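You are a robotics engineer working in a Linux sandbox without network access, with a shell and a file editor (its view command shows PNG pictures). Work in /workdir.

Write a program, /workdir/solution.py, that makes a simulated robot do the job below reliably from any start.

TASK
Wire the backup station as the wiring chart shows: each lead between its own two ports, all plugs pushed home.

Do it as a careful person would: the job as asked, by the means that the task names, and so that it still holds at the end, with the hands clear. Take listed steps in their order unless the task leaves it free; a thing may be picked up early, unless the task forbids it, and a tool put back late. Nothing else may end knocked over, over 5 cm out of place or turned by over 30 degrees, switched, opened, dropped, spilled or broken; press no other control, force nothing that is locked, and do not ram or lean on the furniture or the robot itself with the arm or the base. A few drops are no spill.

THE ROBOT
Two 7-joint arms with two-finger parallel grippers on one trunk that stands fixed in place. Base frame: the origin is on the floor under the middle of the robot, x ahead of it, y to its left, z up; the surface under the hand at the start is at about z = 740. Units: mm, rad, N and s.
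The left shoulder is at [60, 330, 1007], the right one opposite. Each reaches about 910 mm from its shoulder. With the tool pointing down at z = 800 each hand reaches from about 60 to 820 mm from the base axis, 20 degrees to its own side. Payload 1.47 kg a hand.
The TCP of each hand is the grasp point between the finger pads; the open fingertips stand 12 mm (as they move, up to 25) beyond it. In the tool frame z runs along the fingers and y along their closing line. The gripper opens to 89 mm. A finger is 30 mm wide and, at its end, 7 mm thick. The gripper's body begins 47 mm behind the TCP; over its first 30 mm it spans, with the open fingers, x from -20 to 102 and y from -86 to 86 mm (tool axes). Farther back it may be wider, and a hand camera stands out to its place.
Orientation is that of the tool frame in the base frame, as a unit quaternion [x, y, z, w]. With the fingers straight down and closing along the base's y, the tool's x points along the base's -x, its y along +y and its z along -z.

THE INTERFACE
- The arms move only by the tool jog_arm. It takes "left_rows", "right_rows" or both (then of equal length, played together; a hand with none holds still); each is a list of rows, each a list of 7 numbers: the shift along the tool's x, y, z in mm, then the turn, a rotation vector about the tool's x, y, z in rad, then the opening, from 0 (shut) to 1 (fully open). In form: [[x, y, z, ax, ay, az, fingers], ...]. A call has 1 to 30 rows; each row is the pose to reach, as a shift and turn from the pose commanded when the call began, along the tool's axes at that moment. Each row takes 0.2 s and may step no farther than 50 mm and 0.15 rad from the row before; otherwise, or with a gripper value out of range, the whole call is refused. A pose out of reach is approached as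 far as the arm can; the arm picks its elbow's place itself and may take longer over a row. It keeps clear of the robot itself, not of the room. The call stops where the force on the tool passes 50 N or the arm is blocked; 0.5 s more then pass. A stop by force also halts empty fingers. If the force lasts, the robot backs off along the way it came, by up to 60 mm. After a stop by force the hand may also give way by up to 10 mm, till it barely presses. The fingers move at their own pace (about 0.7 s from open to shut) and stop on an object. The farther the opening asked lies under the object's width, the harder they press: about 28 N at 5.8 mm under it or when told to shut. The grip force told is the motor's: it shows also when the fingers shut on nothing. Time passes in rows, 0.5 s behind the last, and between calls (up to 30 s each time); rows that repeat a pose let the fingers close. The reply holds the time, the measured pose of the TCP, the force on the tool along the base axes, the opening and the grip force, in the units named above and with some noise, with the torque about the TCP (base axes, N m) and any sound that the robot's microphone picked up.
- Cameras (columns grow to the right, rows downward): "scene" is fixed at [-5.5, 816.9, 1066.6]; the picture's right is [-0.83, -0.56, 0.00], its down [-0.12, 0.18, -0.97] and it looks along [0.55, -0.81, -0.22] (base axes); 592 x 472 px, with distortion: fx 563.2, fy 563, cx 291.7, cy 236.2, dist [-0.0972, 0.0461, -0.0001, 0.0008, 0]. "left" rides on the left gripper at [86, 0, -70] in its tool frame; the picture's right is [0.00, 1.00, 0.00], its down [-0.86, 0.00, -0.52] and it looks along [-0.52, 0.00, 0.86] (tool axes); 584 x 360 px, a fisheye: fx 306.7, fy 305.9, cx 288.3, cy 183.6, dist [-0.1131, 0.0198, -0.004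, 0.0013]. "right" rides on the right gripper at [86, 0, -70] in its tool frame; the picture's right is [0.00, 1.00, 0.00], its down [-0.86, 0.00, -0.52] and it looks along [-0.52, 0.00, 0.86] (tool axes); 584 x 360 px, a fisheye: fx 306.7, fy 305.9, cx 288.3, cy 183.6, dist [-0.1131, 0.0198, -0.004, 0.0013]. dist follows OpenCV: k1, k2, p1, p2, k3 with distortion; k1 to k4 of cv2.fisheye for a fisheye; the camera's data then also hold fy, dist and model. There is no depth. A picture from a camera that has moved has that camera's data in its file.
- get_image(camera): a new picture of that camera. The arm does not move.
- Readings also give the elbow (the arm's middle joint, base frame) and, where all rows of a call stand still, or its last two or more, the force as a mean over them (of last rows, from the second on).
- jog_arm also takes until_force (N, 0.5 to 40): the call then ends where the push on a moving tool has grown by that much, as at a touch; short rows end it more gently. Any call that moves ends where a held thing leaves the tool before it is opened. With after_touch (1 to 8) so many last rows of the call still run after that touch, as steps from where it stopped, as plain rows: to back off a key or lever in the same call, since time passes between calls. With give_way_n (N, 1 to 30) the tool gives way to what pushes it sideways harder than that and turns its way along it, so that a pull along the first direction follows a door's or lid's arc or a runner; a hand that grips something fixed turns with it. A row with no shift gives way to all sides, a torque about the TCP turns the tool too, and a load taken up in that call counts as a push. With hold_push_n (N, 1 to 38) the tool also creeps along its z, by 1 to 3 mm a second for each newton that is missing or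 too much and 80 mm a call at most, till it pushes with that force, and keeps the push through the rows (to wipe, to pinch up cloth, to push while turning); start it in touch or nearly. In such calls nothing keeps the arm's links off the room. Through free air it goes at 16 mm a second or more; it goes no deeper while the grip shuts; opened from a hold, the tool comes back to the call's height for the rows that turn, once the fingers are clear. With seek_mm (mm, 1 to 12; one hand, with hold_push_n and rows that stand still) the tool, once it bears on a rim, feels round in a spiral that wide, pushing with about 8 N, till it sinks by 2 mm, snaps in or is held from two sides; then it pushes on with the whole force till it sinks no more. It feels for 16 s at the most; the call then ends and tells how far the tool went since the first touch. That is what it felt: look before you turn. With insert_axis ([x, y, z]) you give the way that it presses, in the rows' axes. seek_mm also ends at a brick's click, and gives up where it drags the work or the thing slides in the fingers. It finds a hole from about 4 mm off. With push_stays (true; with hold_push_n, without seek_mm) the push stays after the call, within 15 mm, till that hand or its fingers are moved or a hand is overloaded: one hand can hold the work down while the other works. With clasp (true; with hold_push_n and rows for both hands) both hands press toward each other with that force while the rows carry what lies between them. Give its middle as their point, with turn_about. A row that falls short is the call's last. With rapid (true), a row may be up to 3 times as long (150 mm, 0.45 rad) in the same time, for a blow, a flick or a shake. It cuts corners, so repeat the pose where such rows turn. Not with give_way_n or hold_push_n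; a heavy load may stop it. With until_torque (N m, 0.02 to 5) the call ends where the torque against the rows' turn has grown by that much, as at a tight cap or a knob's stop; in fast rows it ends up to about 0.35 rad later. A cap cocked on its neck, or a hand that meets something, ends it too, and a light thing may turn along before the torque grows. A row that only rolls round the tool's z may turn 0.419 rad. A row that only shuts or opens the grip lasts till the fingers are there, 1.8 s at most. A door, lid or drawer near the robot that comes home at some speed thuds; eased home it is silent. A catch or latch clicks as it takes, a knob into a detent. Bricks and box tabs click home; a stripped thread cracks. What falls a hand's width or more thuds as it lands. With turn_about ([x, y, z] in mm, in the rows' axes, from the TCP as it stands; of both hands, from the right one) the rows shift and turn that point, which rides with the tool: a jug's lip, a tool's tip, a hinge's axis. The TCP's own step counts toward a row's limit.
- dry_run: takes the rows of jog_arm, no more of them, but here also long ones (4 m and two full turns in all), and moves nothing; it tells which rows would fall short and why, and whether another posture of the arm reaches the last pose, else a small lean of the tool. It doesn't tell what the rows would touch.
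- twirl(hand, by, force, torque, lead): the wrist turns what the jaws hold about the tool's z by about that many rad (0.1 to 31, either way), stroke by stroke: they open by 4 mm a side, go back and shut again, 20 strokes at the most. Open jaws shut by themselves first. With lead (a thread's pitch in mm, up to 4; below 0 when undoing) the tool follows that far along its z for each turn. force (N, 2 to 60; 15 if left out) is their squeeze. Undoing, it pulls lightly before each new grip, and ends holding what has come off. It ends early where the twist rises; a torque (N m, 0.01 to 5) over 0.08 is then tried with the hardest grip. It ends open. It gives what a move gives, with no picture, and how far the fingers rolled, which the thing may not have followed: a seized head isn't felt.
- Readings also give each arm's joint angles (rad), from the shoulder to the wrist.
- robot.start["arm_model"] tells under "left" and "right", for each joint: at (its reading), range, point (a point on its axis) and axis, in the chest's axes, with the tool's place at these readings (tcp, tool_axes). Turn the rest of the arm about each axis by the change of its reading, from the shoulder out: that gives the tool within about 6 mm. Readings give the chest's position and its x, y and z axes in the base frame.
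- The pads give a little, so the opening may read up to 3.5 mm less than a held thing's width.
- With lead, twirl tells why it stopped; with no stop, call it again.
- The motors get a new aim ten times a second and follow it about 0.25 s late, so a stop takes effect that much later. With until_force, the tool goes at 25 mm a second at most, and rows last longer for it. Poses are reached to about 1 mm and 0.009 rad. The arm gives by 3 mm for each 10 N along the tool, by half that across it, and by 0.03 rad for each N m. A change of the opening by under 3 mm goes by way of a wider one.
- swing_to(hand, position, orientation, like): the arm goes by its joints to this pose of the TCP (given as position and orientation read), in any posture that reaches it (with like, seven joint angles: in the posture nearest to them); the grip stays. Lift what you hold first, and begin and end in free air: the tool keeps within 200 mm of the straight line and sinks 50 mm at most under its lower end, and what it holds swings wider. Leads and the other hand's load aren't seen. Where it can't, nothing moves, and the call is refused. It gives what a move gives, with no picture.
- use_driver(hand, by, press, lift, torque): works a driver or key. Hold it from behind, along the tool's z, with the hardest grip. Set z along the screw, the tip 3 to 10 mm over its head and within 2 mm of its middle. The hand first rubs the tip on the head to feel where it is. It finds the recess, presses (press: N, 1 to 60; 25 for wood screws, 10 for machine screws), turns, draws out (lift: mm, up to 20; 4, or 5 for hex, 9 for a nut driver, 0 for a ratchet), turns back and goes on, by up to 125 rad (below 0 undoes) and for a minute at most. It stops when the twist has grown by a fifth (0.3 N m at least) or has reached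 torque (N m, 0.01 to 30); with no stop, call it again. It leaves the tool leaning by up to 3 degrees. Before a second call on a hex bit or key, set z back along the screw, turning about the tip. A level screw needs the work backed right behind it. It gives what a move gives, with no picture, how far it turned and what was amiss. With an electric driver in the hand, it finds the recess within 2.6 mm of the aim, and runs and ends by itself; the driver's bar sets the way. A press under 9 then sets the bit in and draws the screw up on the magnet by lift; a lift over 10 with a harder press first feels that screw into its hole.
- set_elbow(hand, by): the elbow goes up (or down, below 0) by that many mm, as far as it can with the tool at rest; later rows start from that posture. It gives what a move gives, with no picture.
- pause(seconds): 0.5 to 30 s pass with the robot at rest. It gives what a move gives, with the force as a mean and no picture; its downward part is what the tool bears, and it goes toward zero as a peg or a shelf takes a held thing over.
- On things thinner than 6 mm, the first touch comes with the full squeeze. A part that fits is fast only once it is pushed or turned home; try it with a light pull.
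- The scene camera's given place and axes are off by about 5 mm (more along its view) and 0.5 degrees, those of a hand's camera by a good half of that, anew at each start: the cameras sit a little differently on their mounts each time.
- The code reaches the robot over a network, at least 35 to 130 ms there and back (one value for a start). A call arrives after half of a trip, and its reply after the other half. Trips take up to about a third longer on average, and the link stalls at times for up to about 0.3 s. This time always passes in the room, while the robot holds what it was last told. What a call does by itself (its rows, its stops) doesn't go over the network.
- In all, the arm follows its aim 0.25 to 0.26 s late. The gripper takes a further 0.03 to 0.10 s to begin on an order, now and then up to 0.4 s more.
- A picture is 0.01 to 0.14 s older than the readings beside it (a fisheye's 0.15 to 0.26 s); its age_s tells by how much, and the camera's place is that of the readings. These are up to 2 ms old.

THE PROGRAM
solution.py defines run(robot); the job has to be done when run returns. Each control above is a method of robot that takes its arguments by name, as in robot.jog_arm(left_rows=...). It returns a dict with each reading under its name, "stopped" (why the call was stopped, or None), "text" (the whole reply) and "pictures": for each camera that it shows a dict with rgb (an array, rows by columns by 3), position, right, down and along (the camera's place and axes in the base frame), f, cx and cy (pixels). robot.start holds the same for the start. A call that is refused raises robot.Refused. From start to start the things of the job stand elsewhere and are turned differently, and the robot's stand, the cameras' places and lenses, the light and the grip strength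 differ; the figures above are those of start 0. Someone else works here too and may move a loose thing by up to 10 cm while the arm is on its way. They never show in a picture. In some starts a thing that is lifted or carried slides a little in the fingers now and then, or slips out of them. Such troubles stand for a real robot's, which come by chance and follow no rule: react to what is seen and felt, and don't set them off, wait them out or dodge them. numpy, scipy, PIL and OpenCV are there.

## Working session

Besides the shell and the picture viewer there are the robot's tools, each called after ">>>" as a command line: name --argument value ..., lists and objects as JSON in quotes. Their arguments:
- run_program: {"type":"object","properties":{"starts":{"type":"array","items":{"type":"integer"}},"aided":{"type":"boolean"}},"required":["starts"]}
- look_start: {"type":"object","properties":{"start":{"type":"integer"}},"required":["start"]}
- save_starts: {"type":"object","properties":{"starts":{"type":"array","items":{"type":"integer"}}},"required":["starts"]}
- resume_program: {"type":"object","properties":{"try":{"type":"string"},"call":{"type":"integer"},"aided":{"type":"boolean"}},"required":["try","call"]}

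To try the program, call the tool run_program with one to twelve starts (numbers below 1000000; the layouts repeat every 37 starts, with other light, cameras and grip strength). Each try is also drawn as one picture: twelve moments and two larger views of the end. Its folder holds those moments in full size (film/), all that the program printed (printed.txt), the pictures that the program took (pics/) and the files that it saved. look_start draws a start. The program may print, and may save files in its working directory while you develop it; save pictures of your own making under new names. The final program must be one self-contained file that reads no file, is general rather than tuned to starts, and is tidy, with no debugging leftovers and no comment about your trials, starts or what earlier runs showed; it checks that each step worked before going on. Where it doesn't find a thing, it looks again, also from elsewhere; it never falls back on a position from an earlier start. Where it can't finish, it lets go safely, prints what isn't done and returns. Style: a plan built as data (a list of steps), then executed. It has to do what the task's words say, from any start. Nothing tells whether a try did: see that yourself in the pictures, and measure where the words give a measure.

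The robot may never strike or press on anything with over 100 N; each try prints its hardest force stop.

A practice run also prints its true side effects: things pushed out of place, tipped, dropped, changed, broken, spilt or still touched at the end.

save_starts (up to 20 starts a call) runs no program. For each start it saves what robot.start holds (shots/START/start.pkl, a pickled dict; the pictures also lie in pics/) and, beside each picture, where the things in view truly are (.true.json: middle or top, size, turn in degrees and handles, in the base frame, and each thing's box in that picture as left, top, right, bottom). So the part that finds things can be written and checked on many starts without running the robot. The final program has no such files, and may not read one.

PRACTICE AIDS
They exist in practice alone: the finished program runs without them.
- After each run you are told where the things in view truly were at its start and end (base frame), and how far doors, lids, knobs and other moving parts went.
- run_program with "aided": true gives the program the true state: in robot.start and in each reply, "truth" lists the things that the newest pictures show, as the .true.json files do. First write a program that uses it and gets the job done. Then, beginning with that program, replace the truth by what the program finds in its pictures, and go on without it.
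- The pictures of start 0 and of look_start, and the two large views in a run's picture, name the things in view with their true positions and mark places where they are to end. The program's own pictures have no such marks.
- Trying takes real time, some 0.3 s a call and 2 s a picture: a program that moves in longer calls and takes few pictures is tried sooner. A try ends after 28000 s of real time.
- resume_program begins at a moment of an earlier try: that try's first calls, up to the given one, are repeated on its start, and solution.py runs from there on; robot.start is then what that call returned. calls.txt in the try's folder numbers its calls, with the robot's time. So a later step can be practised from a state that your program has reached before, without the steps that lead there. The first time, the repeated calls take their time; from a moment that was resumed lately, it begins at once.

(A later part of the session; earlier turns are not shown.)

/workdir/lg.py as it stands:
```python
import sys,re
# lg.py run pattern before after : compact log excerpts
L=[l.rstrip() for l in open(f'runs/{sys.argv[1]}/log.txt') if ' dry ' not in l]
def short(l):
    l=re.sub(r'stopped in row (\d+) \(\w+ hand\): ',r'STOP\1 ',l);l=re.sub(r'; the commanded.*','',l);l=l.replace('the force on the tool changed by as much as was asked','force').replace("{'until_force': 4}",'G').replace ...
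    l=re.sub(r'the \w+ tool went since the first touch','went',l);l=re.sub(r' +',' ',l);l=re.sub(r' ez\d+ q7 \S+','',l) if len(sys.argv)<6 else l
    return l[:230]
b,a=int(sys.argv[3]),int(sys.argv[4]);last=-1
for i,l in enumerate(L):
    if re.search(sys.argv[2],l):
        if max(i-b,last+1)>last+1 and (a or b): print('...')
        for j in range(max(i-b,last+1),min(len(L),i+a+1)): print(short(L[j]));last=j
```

>>> run_program --starts '[59,64,65,66,69,71,73,37,41,49,52,53]' --aided true

```text
start 59: the program ran to its end; ended at 585 s after 315 calls; force stops 0; side effects: none; picture: runs/017_start59/film.png
truly, at the start (base frame, mm): blue lead middle [506.0, 160.0, 742.0]; blue plug middle [499.0, 289.0, 745.0], turned -16.0 degrees; blue plug middle [551.0, 275.0, 745.0], turned -16.0 degrees; yellow lead middle [434.0, 74.0, 742.0]; yellow plug middle [381.0, 206.0, 745.0], turned 11.0 degrees; yellow plug middle [434.0, 216.0, 745.0], turned 11.0 degrees; white lead middle [532.0, -83.0, 742.0]; white plug middle [487.0, 51.0, 746.0], turned 7.0 degrees; white plug middle [541.0, 58.0, 745.0], turned 7.0 degrees; red lead middle [539.0, -369.0, 742.0]; red plug middle [468.0, -246.0, 746.0], turned 19.0 degrees; red plug middle [520.0, -228.0, 746.0], turned 19.0 degrees; black lead middle [408.0, -183.0, 742.0]; black plug middle [369.0, -47.0, 746.0], turned 5.0 degrees; black plug middle [423.0, -42.0, 746.0], turned 5.0 degrees
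truly, at the end (base frame, mm): blue lead middle [490.0, 197.0, 764.0]; blue plug middle [582.0, 325.0, 776.0], turned -90.0 degrees; blue plug middle [582.0, 41.0, 777.0], turned -91.0 degrees; yellow lead middle [451.0, 129.0, 752.0]; yellow plug middle [582.0, 205.0, 776.0], turned -90.0 degrees; yellow plug middle [582.0, 103.0, 776.0], turned -89.0 degrees; white lead middle [513.0, -127.0, 758.0]; white plug middle [582.0, -21.0, 777.0], turned -90.0 degrees; white plug middle [582.0, -190.0, 777.0], turned -90.0 degrees; red lead middle [468.0, -233.0, 757.0]; red plug middle [583.0, -83.0, 776.0], turned -89.0 degrees; red plug middle [583.0, -364.0, 776.0], turned -90.0 degrees; black lead middle [457.0, -342.0, 754.0]; black plug middle [583.0, -260.0, 776.0], turned -90.0 degrees; black plug middle [583.0, -426.0, 777.0], turned -90.0 degrees
10 of 10 plugs are home.

start 64: the program ran to its end; ended at 591 s after 296 calls; force stops 0; side effects: none; picture: runs/017_start64/film.png
truly, at the start (base frame, mm): blue lead middle [538.0, 362.0, 742.0]; blue plug middle [523.0, 506.0, 745.0], turned -13.0 degrees; blue plug middle [576.0, 494.0, 745.0], turned -13.0 degrees; yellow lead middle [450.0, 218.0, 742.0]; yellow plug middle [437.0, 359.0, 745.0], turned -6.0 degrees; yellow plug middle [491.0, 354.0, 745.0], turned -6.0 degrees; white lead middle [563.0, 10.0, 742.0]; white plug middle [510.0, 142.0, 745.0], turned 11.0 degrees; white plug middle [563.0, 152.0, 745.0], turned 11.0 degrees; red lead middle [593.0, -258.0, 742.0]; red plug middle [552.0, -126.0, 746.0], turned 14.0 degrees; red plug middle [604.0, -113.0, 746.0], turned 14.0 degrees; black lead middle [384.0, -83.0, 734.0]; black plug middle [432.0, 51.0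, 746.0], turned -33.0 degrees; black plug middle [477.0, 21.0, 746.0], turned -33.0 degrees
truly, at the end (base frame, mm): blue lead middle [515.0, 328.0, 758.0]; blue plug middle [632.0, 475.0, 776.0], turned -90.0 degrees; blue plug middle [632.0, 191.0, 777.0], turned -90.0 degrees; yellow lead middle [497.0, 292.0, 754.0]; yellow plug middle [632.0, 355.0, 777.0], turned -90.0 degrees; yellow plug middle [632.0, 253.0, 776.0], turned -90.0 degrees; white lead middle [514.0, 21.0, 757.0]; white plug middle [632.0, 129.0, 777.0], turned -90.0 degrees; white plug middle [632.0, -40.0, 777.0], turned -90.0 degrees; red lead middle [518.0, -80.0, 756.0]; red plug middle [633.0, 67.0, 776.0], turned -89.0 degrees; red plug middle [633.0, -214.0, 776.0], turned -90.0 degrees; black lead middle [499.0, -197.0, 758.0]; black plug middle [633.0, -110.0, 777.0], turned -90.0 degrees; black plug middle [632.0, -276.0, 777.0], turned -88.0 degrees
10 of 10 plugs are home.

start 65: the program ran to its end; ended at 549 s after 278 calls; force stops 0; side effects: none; picture: runs/017_start65/film.png
truly, at the start (base frame, mm): blue lead middle [509.0, 417.0, 744.0]; blue plug middle [436.0, 525.0, 745.0], turned -30.0 degrees; blue plug middle [483.0, 498.0, 745.0], turned -30.0 degrees; yellow lead middle [458.0, 261.0, 742.0]; yellow plug middle [440.0, 402.0, 745.0], turned -4.0 degrees; yellow plug middle [494.0, 398.0, 745.0], turned -4.0 degrees; white lead middle [590.0, 75.0, 742.0]; white plug middle [525.0, 197.0, 745.0], turned 25.0 degrees; white plug middle [574.0, 219.0, 745.0], turned 25.0 degrees; red lead middle [574.0, -204.0, 742.0]; red plug middle [522.0, -77.0, 746.0], turned 20.0 degrees; red plug middle [572.0, -59.0, 746.0], turned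 20.0 degrees; black lead middle [486.0, -38.0, 742.0]; black plug middle [431.0, 82.0, 746.0], turned 29.0 degrees; black plug middle [478.0, 108.0, 746.0], turned 29.0 degrees
truly, at the end (base frame, mm): blue lead middle [567.0, 328.0, 772.0]; blue plug middle [632.0, 475.0, 777.0], turned -90.0 degrees; blue plug middle [632.0, 191.0, 776.0], turned -90.0 degrees; yellow lead middle [497.0, 295.0, 754.0]; yellow plug middle [632.0, 355.0, 776.0], turned -89.0 degrees; yellow plug middle [632.0, 253.0, 776.0], turned -91.0 degrees; white lead middle [512.0, 39.0, 759.0]; white plug middle [632.0, -40.0, 777.0], turned -90.0 degrees; white plug middle [632.0, 129.0, 777.0], turned -89.0 degrees; red lead middle [535.0, -84.0, 755.0]; red plug middle [632.0, 67.0, 777.0], turned -89.0 degrees; red plug middle [633.0, -214.0, 777.0], turned -90.0 degrees; black lead middle [503.0, -189.0, 754.0]; black plug middle [633.0, -111.0, 776.0], turned -87.0 degrees; black plug middle [633.0, -276.0, 777.0], turned -90.0 degrees
10 of 10 plugs are home.

start 66: the program ran to its end; ended at 564 s after 290 calls; force stops 0; side effects: none; picture: runs/017_start66/film.png
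truly, at the start (base frame, mm): blue lead middle [632.0, 226.0, 742.0]; blue plug middle [552.0, 343.0, 745.0], turned 23.0 degrees; blue plug middle [601.0, 364.0, 745.0], turned 23.0 degrees; yellow lead middle [483.0, 113.0, 742.0]; yellow plug middle [463.0, 253.0, 745.0], turned -3.0 degrees; yellow plug middle [517.0, 251.0, 745.0], turned -3.0 degrees; white lead middle [589.0, -80.0, 742.0]; white plug middle [597.0, 62.0, 745.0], turned -14.0 degrees; white plug middle [649.0, 49.0, 745.0], turned -14.0 degrees; red lead middle [639.0, -339.0, 742.0]; red plug middle [580.0, -210.0, 746.0], turned 14.0 degrees; red plug middle [632.0, -197.0, 746.0], turned 14.0 degrees; black lead middle [501.0, -254.0, 742.0]; black plug middle [471.0, -115.0, 746.0], turned 2.0 degrees; black plug middle [525.0, -114.0, 746.0], turned 2.0 degrees
truly, at the end (base frame, mm): blue lead middle [627.0, 191.0, 772.0]; blue plug middle [682.0, 324.0, 777.0], turned -88.0 degrees; blue plug middle [682.0, 41.0, 776.0], turned -90.0 degrees; yellow lead middle [546.0, 149.0, 756.0]; yellow plug middle [682.0, 205.0, 776.0], turned -90.0 degrees; yellow plug middle [682.0, 103.0, 776.0], turned -91.0 degrees; white lead middle [549.0, -108.0, 758.0]; white plug middle [682.0, -21.0, 777.0], turned -90.0 degrees; white plug middle [682.0, -190.0, 777.0], turned -90.0 degrees; red lead middle [563.0, -229.0, 757.0]; red plug middle [682.0, -84.0, 776.0], turned -87.0 degrees; red plug middle [682.0, -364.0, 777.0], turned -90.0 degrees; black lead middle [549.0, -346.0, 756.0]; black plug middle [683.0, -260.0, 776.0], turned -90.0 degrees; black plug middle [683.0, -426.0, 776.0], turned -90.0 degrees
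10 of 10 plugs are home.

start 69: the program ran to its end; ended at 597 s after 317 calls; force stops 0; side effects: none; picture: runs/017_start69/film.png
truly, at the start (base frame, mm): blue lead middle [551.0, 176.0, 742.0]; blue plug middle [480.0, 291.0, 745.0], turned 32.0 degrees; blue plug middle [526.0, 320.0, 745.0], turned 32.0 degrees; yellow lead middle [361.0, 7.0, 742.0]; yellow plug middle [361.0, 148.0, 745.0], turned -11.0 degrees; yellow plug middle [414.0, 138.0, 745.0], turned -11.0 degrees; white lead middle [487.0, -96.0, 742.0]; white plug middle [517.0, 29.0, 745.0], turned -35.0 degrees; white plug middle [561.0, -2.0, 745.0], turned -35.0 degrees; red lead middle [518.0, -335.0, 742.0]; red plug middle [475.0, -199.0, 746.0], turned 7.0 degrees; red plug middle [530.0, -193.0, 746.0], turned 6.0 degrees; black lead middle [351.0, -187.0, 742.0]; black plug middle [395.0, -53.0, 746.0], turned -27.0 degrees; black plug middle [440.0, -76.0, 746.0], turned -28.0 degrees
truly, at the end (base frame, mm): blue lead middle [518.0, 188.0, 772.0]; blue plug middle [582.0, 325.0, 776.0], turned -90.0 degrees; blue plug middle [582.0, 42.0, 777.0], turned -91.0 degrees; yellow lead middle [449.0, 137.0, 755.0]; yellow plug middle [582.0, 205.0, 776.0], turned -90.0 degrees; yellow plug middle [582.0, 103.0, 775.0], turned -90.0 degrees; white lead middle [461.0, -105.0, 759.0]; white plug middle [582.0, -21.0, 777.0], turned -90.0 degrees; white plug middle [582.0, -189.0, 777.0], turned -91.0 degrees; red lead middle [466.0, -224.0, 757.0]; red plug middle [583.0, -83.0, 776.0], turned -90.0 degrees; red plug middle [583.0, -364.0, 776.0], turned -91.0 degrees; black lead middle [449.0, -345.0, 757.0]; black plug middle [583.0, -260.0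, 776.0], turned -89.0 degrees; black plug middle [583.0, -426.0, 777.0], turned -91.0 degrees
10 of 10 plugs are home.

start 71: the program ran to its end; ended at 517 s after 269 calls; force stops 0; side effects: none; picture: runs/017_start71/film.png
truly, at the start (base frame, mm): blue lead middle [581.0, 325.0, 742.0]; blue plug middle [511.0, 448.0, 745.0], turned 19.0 degrees; blue plug middle [562.0, 465.0, 745.0], turned 19.0 degrees; yellow lead middle [484.0, 240.0, 742.0]; yellow plug middle [439.0, 374.0, 745.0], turned 7.0 degrees; yellow plug middle [493.0, 381.0, 745.0], turned 7.0 degrees; white lead middle [557.0, -80.0, 746.0]; white plug middle [527.0, -3.0, 745.0], turned 33.0 degrees; white plug middle [572.0, 26.0, 745.0], turned 32.0 degrees; red lead middle [539.0, -297.0, 742.0]; red plug middle [506.0, -159.0, 746.0], turned 3.0 degrees; red plug middle [560.0, -157.0, 746.0], turned 2.0 degrees; black lead middle [363.0, -126.0, 724.0]; black plug middle [421.0, 1.0, 746.0], turned -38.0 degrees; black plug middle [463.0, -33.0, 746.0], turned -40.0 degrees
truly, at the end (base frame, mm): blue lead middle [576.0, 243.0, 772.0]; blue plug middle [632.0, 375.0, 777.0], turned -90.0 degrees; blue plug middle [632.0, 91.0, 777.0], turned -90.0 degrees; yellow lead middle [496.0, 199.0, 756.0]; yellow plug middle [632.0, 255.0, 776.0], turned -89.0 degrees; yellow plug middle [632.0, 153.0, 776.0], turned -90.0 degrees; white lead middle [554.0, -43.0, 759.0]; white plug middle [632.0, 29.0, 777.0], turned -89.0 degrees; white plug middle [632.0, -140.0, 777.0], turned -90.0 degrees; red lead middle [519.0, -180.0, 756.0]; red plug middle [633.0, -33.0, 776.0], turned -89.0 degrees; red plug middle [633.0, -314.0, 776.0], turned -90.0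 degrees; black lead middle [500.0, -301.0, 755.0]; black plug middle [633.0, -210.0, 776.0], turned -90.0 degrees; black plug middle [633.0, -376.0, 776.0], turned -89.0 degrees
10 of 10 plugs are home.

start 73: the program ran to its end; ended at 573 s after 297 calls; force stops 0; side effects: none; picture: runs/017_start73/film.png
truly, at the start (base frame, mm): blue lead middle [609.0, 114.0, 742.0]; blue plug middle [605.0, 232.0, 745.0], turned 18.0 degrees; blue plug middle [656.0, 249.0, 745.0], turned 18.0 degrees; yellow lead middle [493.0, 37.0, 742.0]; yellow plug middle [491.0, 178.0, 745.0], turned -10.0 degrees; yellow plug middle [544.0, 169.0, 745.0], turned -10.0 degrees; white lead middle [579.0, -145.0, 743.0]; white plug middle [598.0, 0.0, 745.0], turned -35.0 degrees; white plug middle [642.0, -31.0, 745.0], turned -35.0 degrees; red lead middle [622.0, -270.0, 742.0]; red plug middle [596.0, -130.0, 746.0], turned 0.0 degrees; red plug middle [650.0, -131.0, 746.0], turned 0.0 degrees; black lead middle [467.0, -299.0, 742.0]; black plug middle [491.0, -159.0, 746.0], turned -21.0 degrees; black plug middle [541.0, -178.0, 746.0], turned -21.0 degrees
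truly, at the end (base frame, mm): blue lead middle [571.0, 144.0, 761.0]; blue plug middle [682.0, 275.0, 777.0], turned -90.0 degrees; blue plug middle [682.0, -9.0, 777.0], turned -91.0 degrees; yellow lead middle [546.0, 108.0, 755.0]; yellow plug middle [682.0, 155.0, 776.0], turned -90.0 degrees; yellow plug middle [682.0, 53.0, 776.0], turned -90.0 degrees; white lead middle [560.0, -190.0, 761.0]; white plug middle [682.0, -71.0, 777.0], turned -90.0 degrees; white plug middle [682.0, -240.0, 777.0], turned -91.0 degrees; red lead middle [588.0, -278.0, 761.0]; red plug middle [683.0, -133.0, 777.0], turned -89.0 degrees; red plug middle [683.0, -414.0, 777.0], turned -90.0 degrees; black lead middle [550.0, -399.0, 755.0]; black plug middle [683.0, -310.0, 776.0], turned -90.0 degrees; black plug middle [683.0, -476.0, 777.0], turned -90.0 degrees
10 of 10 plugs are home.

start 37: the program ran to its end; ended at 483 s after 254 calls; force stops 0; side effects: none; picture: runs/017_start37/film.png
truly, at the start (base frame, mm): blue lead middle [454.0, 259.0, 742.0]; blue plug middle [409.0, 393.0, 745.0], turned 8.0 degrees; blue plug middle [462.0, 400.0, 745.0], turned 8.0 degrees; yellow lead middle [383.0, 116.0, 743.0]; yellow plug middle [393.0, 239.0, 745.0], turned 8.0 degrees; yellow plug middle [446.0, 247.0, 745.0], turned 8.0 degrees; white lead middle [473.0, -30.0, 742.0]; white plug middle [412.0, 98.0, 745.0], turned 15.0 degrees; white plug middle [465.0, 112.0, 745.0], turned 15.0 degrees; red lead middle [425.0, -289.0, 742.0]; red plug middle [419.0, -147.0, 746.0], turned -9.0 degrees; red plug middle [473.0, -155.0, 746.0], turned -9.0 degrees; black lead middle [312.0, -223.0, 742.0]; black plug middle [324.0, -81.0,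 746.0], turned -16.0 degrees; black plug middle [376.0, -96.0, 746.0], turned -16.0 degrees
truly, at the end (base frame, mm): blue lead middle [448.0, 233.0, 765.0]; blue plug middle [532.0, 375.0, 777.0], turned -90.0 degrees; blue plug middle [532.0, 91.0, 776.0], turned -90.0 degrees; yellow lead middle [405.0, 212.0, 758.0]; yellow plug middle [532.0, 255.0, 776.0], turned -89.0 degrees; yellow plug middle [532.0, 153.0, 776.0], turned -90.0 degrees; white lead middle [472.0, -75.0, 756.0]; white plug middle [532.0, 29.0, 777.0], turned -90.0 degrees; white plug middle [532.0, -140.0, 777.0], turned -90.0 degrees; red lead middle [417.0, -178.0, 756.0]; red plug middle [533.0, -33.0, 776.0], turned -90.0 degrees; red plug middle [533.0, -314.0, 777.0], turned -91.0 degrees; black lead middle [400.0, -297.0, 755.0]; black plug middle [533.0, -210.0, 776.0], turned -90.0 degrees; black plug middle [533.0, -376.0, 777.0], turned -90.0 degrees
10 of 10 plugs are home.

start 41: the program ran to its end; ended at 659 s after 350 calls; force stops 0; side effects: none; picture: runs/017_start41/film.png
truly, at the start (base frame, mm): blue lead middle [480.0, 287.0, 742.0]; blue plug middle [397.0, 402.0, 745.0], turned 1.0 degrees; blue plug middle [451.0, 403.0, 745.0], turned 1.0 degrees; yellow lead middle [437.0, 177.0, 742.0]; yellow plug middle [391.0, 311.0, 745.0], turned 8.0 degrees; yellow plug middle [444.0, 319.0, 745.0], turned 8.0 degrees; white lead middle [537.0, -23.0, 742.0]; white plug middle [501.0, 109.0, 745.0], turned 12.0 degrees; white plug middle [553.0, 121.0, 745.0], turned 12.0 degrees; red lead middle [560.0, -310.0, 743.0]; red plug middle [503.0, -191.0, 746.0], turned 30.0 degrees; red plug middle [549.0, -164.0, 746.0], turned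 30.0 degrees; black lead middle [484.0, -253.0, 742.0]; black plug middle [394.0, -144.0, 746.0], turned 29.0 degrees; black plug middle [441.0, -118.0, 746.0], turned 29.0 degrees
truly, at the end (base frame, mm): blue lead middle [517.0, 246.0, 768.0]; blue plug middle [582.0, 375.0, 777.0], turned 90.0 degrees; blue plug middle [582.0, 91.0, 777.0], turned -90.0 degrees; yellow lead middle [446.0, 199.0, 755.0]; yellow plug middle [582.0, 255.0, 776.0], turned -89.0 degrees; yellow plug middle [582.0, 153.0, 776.0], turned -90.0 degrees; white lead middle [471.0, -65.0, 759.0]; white plug middle [582.0, 29.0, 777.0], turned -90.0 degrees; white plug middle [582.0, -140.0, 777.0], turned -91.0 degrees; red lead middle [470.0, -174.0, 757.0]; red plug middle [583.0, -33.0, 776.0], turned -90.0 degrees; red plug middle [583.0, -314.0, 776.0], turned -91.0 degrees; black lead middle [460.0, -309.0, 755.0]; black plug middle [583.0, -210.0, 776.0], turned -90.0 degrees; black plug middle [583.0, -376.0, 777.0], turned -91.0 degrees
10 of 10 plugs are home.

start 49: the program ran to its end; ended at 484 s after 272 calls; force stops 0; side effects: none; picture: runs/017_start49/film.png
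truly, at the start (base frame, mm): blue lead middle [443.0, 523.0, 742.0]; blue plug middle [318.0, 589.0, 745.0], turned 51.0 degrees; blue plug middle [352.0, 631.0, 745.0], turned 51.0 degrees; yellow lead middle [254.0, 434.0, 740.0]; yellow plug middle [195.0, 562.0, 745.0], turned 14.0 degrees; yellow plug middle [248.0, 575.0, 745.0], turned 14.0 degrees; white lead middle [535.0, 347.0, 743.0]; white plug middle [442.0, 454.0, 745.0], turned 30.0 degrees; white plug middle [488.0, 481.0, 746.0], turned 30.0 degrees; red lead middle [715.0, 145.0, 742.0]; red plug middle [627.0, 254.0, 746.0], turned 34.0 degrees; red plug middle [669.0, 278.0, 746.0], turned 20.0 degrees; black lead middle [598.0, 148.0, 742.0]; black plug middle [487.0, 242.0, 746.0], turned 42.0 degrees; black plug middle [534.0, 271.0, 746.0], turned 36.0 degrees
truly, at the end (base frame, mm): blue lead middle [341.0, 528.0, 757.0]; blue plug middle [323.0, 712.0, 776.0], turned -45.0 degrees; blue plug middle [524.0, 512.0, 776.0], turned -45.0 degrees; yellow lead middle [352.0, 491.0, 757.0]; yellow plug middle [408.0, 627.0, 776.0], turned -45.0 degrees; yellow plug middle [480.0, 555.0, 777.0], turned -45.0 degrees; white lead middle [534.0, 314.0, 757.0]; white plug middle [568.0, 468.0, 776.0], turned -45.0 degrees; white plug middle [688.0, 348.0, 777.0], turned -45.0 degrees; red lead middle [628.0, 240.0, 757.0]; red plug middle [612.0, 424.0, 777.0], turned -45.0 degrees; red plug middle [811.0, 225.0, 776.0], turned -45.0 degrees; black lead middle [705.0, 143.0, 755.0]; black plug middle [737.0, 299.0, 776.0], turned -45.0 degrees; black plug middle [854.0, 182.0, 776.0], turned -45.0 degrees
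10 of 10 plugs are home.

start 52: the program ran to its end; ended at 582 s after 301 calls; force stops 0; side effects: none; picture: runs/017_start52/film.png
truly, at the start (base frame, mm): blue lead middle [336.0, 305.0, 742.0]; blue plug middle [328.0, 449.0, 745.0], turned -8.0 degrees; blue plug middle [381.0, 437.0, 745.0], turned -6.0 degrees; yellow lead middle [380.0, 181.0, 743.0]; yellow plug middle [340.0, 317.0, 746.0], turned 2.0 degrees; yellow plug middle [398.0, 322.0, 745.0], turned 4.0 degrees; white lead middle [499.0, -54.0, 742.0]; white plug middle [479.0, 86.0, 745.0], turned -3.0 degrees; white plug middle [533.0, 84.0, 745.0], turned -3.0 degrees; red lead middle [490.0, -146.0, 743.0]; red plug middle [451.0, -19.0, 746.0], turned 21.0 degrees; red plug middle [501.0, 0.0, 746.0], turned 21.0 degrees; black lead middle [391.0, -118.0, 742.0]; black plug middle [318.0, 4.0, 746.0], turned 20.0 degrees; black plug middle [369.0, 22.0, 746.0], turned 20.0 degrees
truly, at the end (base frame, mm): blue lead middle [413.0, 282.0, 761.0]; blue plug middle [532.0, 425.0, 777.0], turned -90.0 degrees; blue plug middle [532.0, 141.0, 777.0], turned -90.0 degrees; yellow lead middle [396.0, 254.0, 756.0]; yellow plug middle [532.0, 305.0, 777.0], turned -90.0 degrees; yellow plug middle [532.0, 203.0, 776.0], turned -89.0 degrees; white lead middle [457.0, -50.0, 764.0]; white plug middle [532.0, 79.0, 776.0], turned -89.0 degrees; white plug middle [532.0, -90.0, 777.0], turned -91.0 degrees; red lead middle [466.0, -149.0, 757.0]; red plug middle [533.0, -264.0, 777.0], turned -90.0 degrees; red plug middle [532.0, 17.0, 777.0], turned -90.0 degrees; black lead middle [409.0, -267.0, 759.0]; black plug middle [533.0, -160.0, 776.0], turned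 -90.0 degrees; black plug middle [533.0, -326.0, 776.0], turned -90.0 degrees
connect: the right hand fell short: out of reach
10 of 10 plugs are home.

start 53: the program ran to its end; ended at 552 s after 303 calls; force stops 1, the hardest at 50 N; side effects: none; picture: runs/017_start53/film.png
truly, at the start (base frame, mm): blue lead middle [444.0, 281.0, 744.0]; blue plug middle [429.0, 421.0, 745.0], turned -1.0 degrees; blue plug middle [483.0, 418.0, 745.0], turned -4.0 degrees; yellow lead middle [442.0, 203.0, 742.0]; yellow plug middle [391.0, 335.0, 745.0], turned 9.0 degrees; yellow plug middle [444.0, 343.0, 745.0], turned 7.0 degrees; white lead middle [488.0, -40.0, 743.0]; white plug middle [475.0, 80.0, 745.0], turned -18.0 degrees; white plug middle [523.0, 70.0, 745.0], turned -13.0 degrees; red lead middle [551.0, -253.0, 742.0]; red plug middle [507.0, -118.0, 746.0], turned 7.0 degrees; red plug middle [561.0, -111.0, 746.0], turned 7.0 degrees; black lead middle [443.0, -97.0, 744.0]; black plug middle [497.0, -27.0, 746.0], turned 9.0 degrees; black plug middle [550.0, -18.0, 746.0], turned 9.0 degrees
truly, at the end (base frame, mm): blue lead middle [473.0, 283.0, 760.0]; blue plug middle [582.0, 425.0, 777.0], turned -89.0 degrees; blue plug middle [582.0, 141.0, 777.0], turned -91.0 degrees; yellow lead middle [475.0, 258.0, 759.0]; yellow plug middle [582.0, 305.0, 776.0], turned -89.0 degrees; yellow plug middle [582.0, 203.0, 776.0], turned -90.0 degrees; white lead middle [529.0, -76.0, 784.0]; white plug middle [582.0, 77.0, 776.0], turned -84.0 degrees; white plug middle [582.0, -90.0, 776.0], turned -89.0 degrees; red lead middle [463.0, -123.0, 759.0]; red plug middle [583.0, 17.0, 777.0], turned -90.0 degrees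; red plug middle [583.0, -264.0, 776.0], turned -90.0 degrees; black lead middle [533.0, -202.0, 792.0]; black plug middle [583.0, -160.0, 776.0], turned -90.0 degrees; black plug middle [583.0, -326.0, 776.0], turned -88.0 degrees
10 of 10 plugs are home.
```

```bash
cd /workdir; wc -l core.py solution.py; grep -c "heard: pop" runs/017*/log.txt | tr '\n' ' '; echo; python lg.py 017_start53 'passed its limit' 12 8 | cut -c1-200; python lg.py 017_start52 '!! connect' 6 3 x | cut -c1-220; ls runs/017_start53/film
```

```text
  1412 core.py
  1472 solution.py
  2884 total
runs/017_start37/log.txt:0 runs/017_start41/log.txt:0 runs/017_start49/log.txt:0 runs/017_start52/log.txt:0 runs/017_start53/log.txt:0 runs/017_start59/log.txt:0 runs/017_start64/log.txt:0 runs/017_start65/log.txt:0 runs/017_start66/log.txt:0 runs/017_start69/log.txt:0 runs/017_start71/log.txt:0 runs/017_start73/log.txt:0 
...
look_closely black@[-50. -69.]/98/s0.67 Grip(left [-63.8 -70.9 29.2]y8p20r0 turn-90 home=None o40) 0
 #24 t56.9 l [-204.6 -21.2 94.8]y-0p-0r0 F[ 1. -0. -0.] w39.7
 #25 t58.5 l [-62.8 -72.6 126.3]y8p12r1 F[-1. 1. 0.] w39.6
 #26 PIC 3 ['look', 'look_closely']
 -> look_closely (view,black@[-49. -68.]/98/s0.71)
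choose_grip black@[-49. -68.]/98/s0.71 power station 12 V view
 -> choose_grip Grip(left [-62.8 -69.9 29.2]y8p20r0 turn-90 home=None o54) 0
grasp black@[-49. -68.]/98/s0.71 Grip(left [-62.8 -69.9 29.2]y8p20r0 turn-90 home=None o54) 0
 #28 t69.2 l [-62.6 -70.1 96.3]y8p20r0 F[-0. -0. -0.] w54.2
 #29 t70.2 l [-63.4 -68.8 48. ]y8p20r0 F[0. 0. 1.] w54.2
 #30 t71.0 l [-63. -70.4 45.1]y8p20r-0 F[ 1. 0. -0.] w54.2
 #31 t73.3 l [-62.7 -70.3 27.3]y8p20r-0 F[ 0. -0. 1.] w53.8 G
 #32 t74.4 l [-62.2 -71.5 30.3]y8p20r-0 F[-1. -1. 4.] w30.0 stops so far: 1, the hardest at 50 N STOP2 the force on the tool passed its limit at 50 N (the readings are from after the stop)
 -> grasp True
draw_out power station 12 V
 #33 t75.7 l [-62.8 -71.1 31.3]y8p20r-0 F[-0. 0. 0.] w30.0 stops so far: 1, the hardest at 50 N
 #34 t78.3 l [-111.3 -70.9 32.2]y8p20r-0 F[ 0. 1. -0.] w30.0 {'until_force': 12} stops so far: 1, the hardest at 50 N
 #35 t79.2 l [-95.2 -70.4 31.2]y8p20r-0 F[ 1. 0. -0.] w30.0 stops so far: 1, the hardest at 50 N
 #36 t80.4 l [-95.1 -70.3 31.3]y8p20r-0 F[ 0. -0. -0.] w40.9 stops so far: 1, the hardest at 50 N
 #37 t81.2 l [-107.2 -72.7 68.1]y8p20r-0 F[ 1. 0. -0.] w40.9 stops so far: 1, the hardest at 50 N
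search power station 12 V
...
 #48 PIC 5 ['look', 'look_over']
 -> search black@[-224. -67.]/80/s0.75
choose_grip black@[-224. -67.]/80/s0.75 monitor DC IN
 #49 t124.7 r [-237.6 -485.4 256.8]y-31p0r-0 F[-0. 0. -1.] w23.2 ez1259 q7 2.6,0.7,-3.1,2.6,0.1,1.3,-3.1 right hand out of reach, approached as far as the arm can: row 11 (row 11: joint 3, 7 at its end (1 is at the shoul
 #50 t125.5 r [-237. -493.7 257.2]y-32p0r-1 F[-0. -1. -1.] w23.2 ez1261 q7 2.6,0.7,-3.1,2.6,0.0,1.3,-3.1 right hand out of reach, approached as far as the arm can: row 1 (row 1: joint 3, 7 at its end (1 is at the shoulde
 !! choose_grip the right hand fell short: out of reach
 !! connect the right hand fell short: out of reach
recover
free_shoulder right
 #51 t126.3 r [-236.9 -494. 259.2]y-32p-0r-1 F[ 1. -0. 0.] w23.2 ez1261 q7 2.6,0.7,-3.1,2.6,0.0,1.3,-3.1
00_0s.png
01_37s.png
02_68s.png
03_92s.png
04_122s.png
05_156s.png
06_185s.png
07_233s.png
08_299s.png
09_372s.png
10_460s.png
11_552s.png
```

View /workdir/runs/017_start53/film.png

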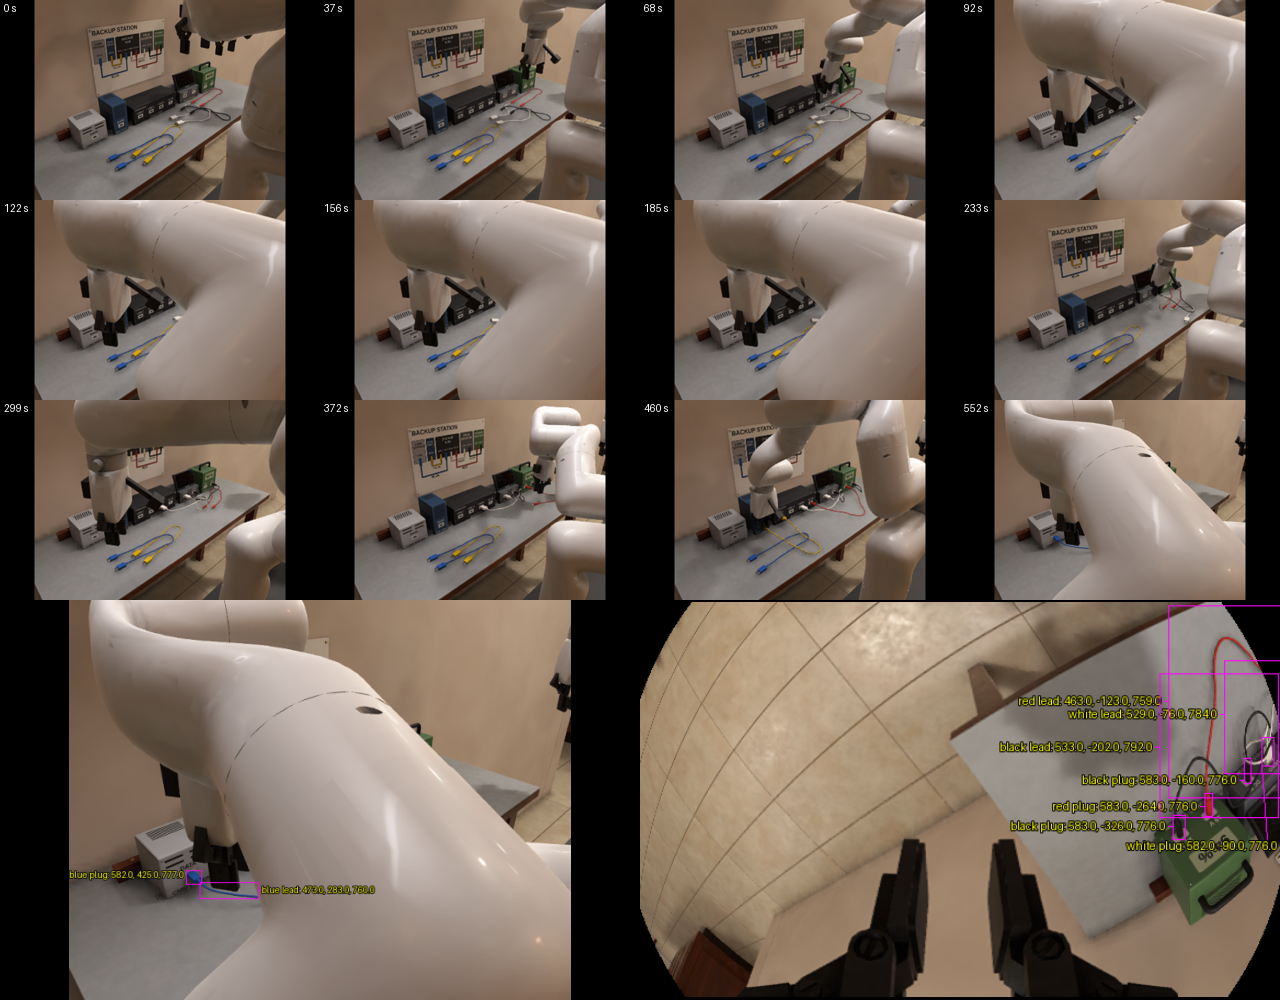

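```bash
cd /workdir && ls && cat mk.sh && wc -l src/*.py && cat src/a_model.py
```

```text
__pycache__
boxes.py
cal.pkl
cases.pkl
chk.py
core.py
crops.py
dat.py
det.pkl
dev.py
dirs_0.pkl
dirs_1.pkl
dv.py
ed.py
ev.py
exp1.py
fing.py
geo.py
hs.py
kin.py
lay.pkl
lay.py
lg.py
m.py
mk.sh
mont.py
mot.py
pics
rowfind.py
rows.pkl
runs
shots
solution.py
src
src_013
st.py
start0
t1.py
t10.py
t11.py
t12.py
t13.py
t14.py
t15.py
t16.py
t17.py
t18.py
t19.py
t2.py
t20.py
t21.py
t22.py
t23.py
t24.py
t25.py
t26.py
t3.py
t4.py
t5.py
t6.py
t7.py
t8.py
t9.py
top.py
tv.py
v
zs.py
#!/bin/bash
# mk.sh final | dev
cd /workdir
cat src/a_model.py src/b_vision.py src/c_hand.py src/d_plan.py src/e_job.py > core.py
cp core.py solution.py
[ "$1" = dev ] && cat dev.py >> solution.py
python -m py_compile solution.py && wc -l core.py
   84 src/a_model.py
  406 src/b_vision.py
  172 src/c_hand.py
  194 src/d_plan.py
  556 src/e_job.py
 1412 total
"""Wires the backup station as its chart shows.

All work is done in the station's frame: x runs into the devices from the plane of their ports, y along the row
to the left, z up from the table. Lengths are in mm, angles in degrees unless a name says otherwise.
"""
import contextlib
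import functools
import itertools
import time
from collections import namedtuple

import cv2
import numpy as np
from scipy.ndimage import map_coordinates
from scipy.spatial.transform import Rotation

# ---------------------------------------------------------------- the station and its leads

Kind = namedtuple('Kind', 'width height length tip tip_width tip_height round')
USB = Kind(17, 11, 30, 11, 12, 4.6, False)
VIDEO = Kind(21, 11, 30, 11, 14, 4.6, False)
DC = Kind(12, 12, 30, 12, 5.5, 5.5, True)
CABLE = Kind(3, 3, 30, 0, 3, 3, True)  # as the fingers read it
SLEEVE = 9  # length of the sleeve between a plug's body and its cable
LEADS = {'red': DC, 'black': DC, 'white': VIDEO, 'yellow': USB, 'blue': USB}

Port = namedtuple('Port', 'name y kind')
PORTS = [
    Port('card station DATA', 375, USB), Port('desk drive DATA', 255, USB),
    Port('hub USB 1', 153, USB), Port('hub USB 2', 91, USB),
    Port('hub VIDEO', 29, VIDEO), Port('hub DC IN', -33, DC),
    Port('monitor VIDEO', -140, VIDEO), Port('monitor DC IN', -210, DC),
    Port('power station 19 V', -314, DC), Port('power station 12 V', -376, DC),
]
PORT_HEIGHT = 36
DEVICE_COLOURS = ('black', 'blue')  # leads that can't be told from some device

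# Boxes as spans in x, y and z: the devices, the monitor's screen, a handle and the back rail.
FIXTURES = [
    ((0, 114), (321, 433), (0, 93)), ((0, 114), (223, 291), (0, 133)), ((0, 114), (-65, 189), (0, 83)),
    ((0, 114), (-247, -103), (0, 71)), ((0, 114), (-409, -283), (0, 121)), ((25, 70), (-247, -103), (0, 153)),
    ((40, 62), (-397, -295), (0, 151)), ((110, 137), (-468, 468), (0, 36)),
]
WALL = ((165, 900), (-2000, 2000), (0, 2000))
TABLE = np.array([(-260, 160), (-635, 635)])
TABLE_Z = 740  # about; a touch tells it better

# ---------------------------------------------------------------- the hand

FULL_OPENING = 89
EYE = np.array([86., 0, -70])
EYE_AXES = np.array([[0, 1, 0], [-0.8552, 0, -0.5183], [-0.5183, 0, 0.8552]])
SHOULDER = np.array([60., 330, 0])  # the left one, from the chest
# Boxes in the tool's frame: the gripper's body in two parts, its drive, the camera and the wrist.
HAND_BOXES = [
    ((-22, 22), (-55, 55), (-77, -47)), ((-35, 35), (-62, 62), (-130, -77)), ((-60, -35), (-35, 35), (-130, -85)),
    ((35, 107), (-25, 25), (-110, -62)), ((-50, 50), (-50, 50), (-200, -130)),
]
FINGERS_DOWN = np.diag([-1., 1, -1])
UP = np.array([0, 0, 1.])


def heading(yaw):
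    return np.array([np.cos(np.radians(yaw)), np.sin(np.radians(yaw)), 0])


def wrap(angle):
    return (angle + 180) % 360 - 180


def corners(*spans):
    return np.array(list(itertools.product(*spans)), float)


def finger_length(opening):
    """How far the fingertips stand beyond the TCP."""
    return float(np.interp(opening, [0, 20, 40, 60, 75, 89], [24.6, 24.8, 23.8, 20.8, 17, 12]))


def finger_boxes(opening):
    """The pads, fingers and knuckles as boxes in the tool's frame."""
    half, end = opening / 2, finger_length(opening)
    parts = [(7.5, end - 18, end), (14, end - 48, end - 16), (26, end - 62, end - 42), (42, end - 85, end - 60)]
    return [((-15, 15), (side * half, side * (half + thick)), (z0, z1)) for side in (-1, 1) for thick, z0, z1 in parts]
```

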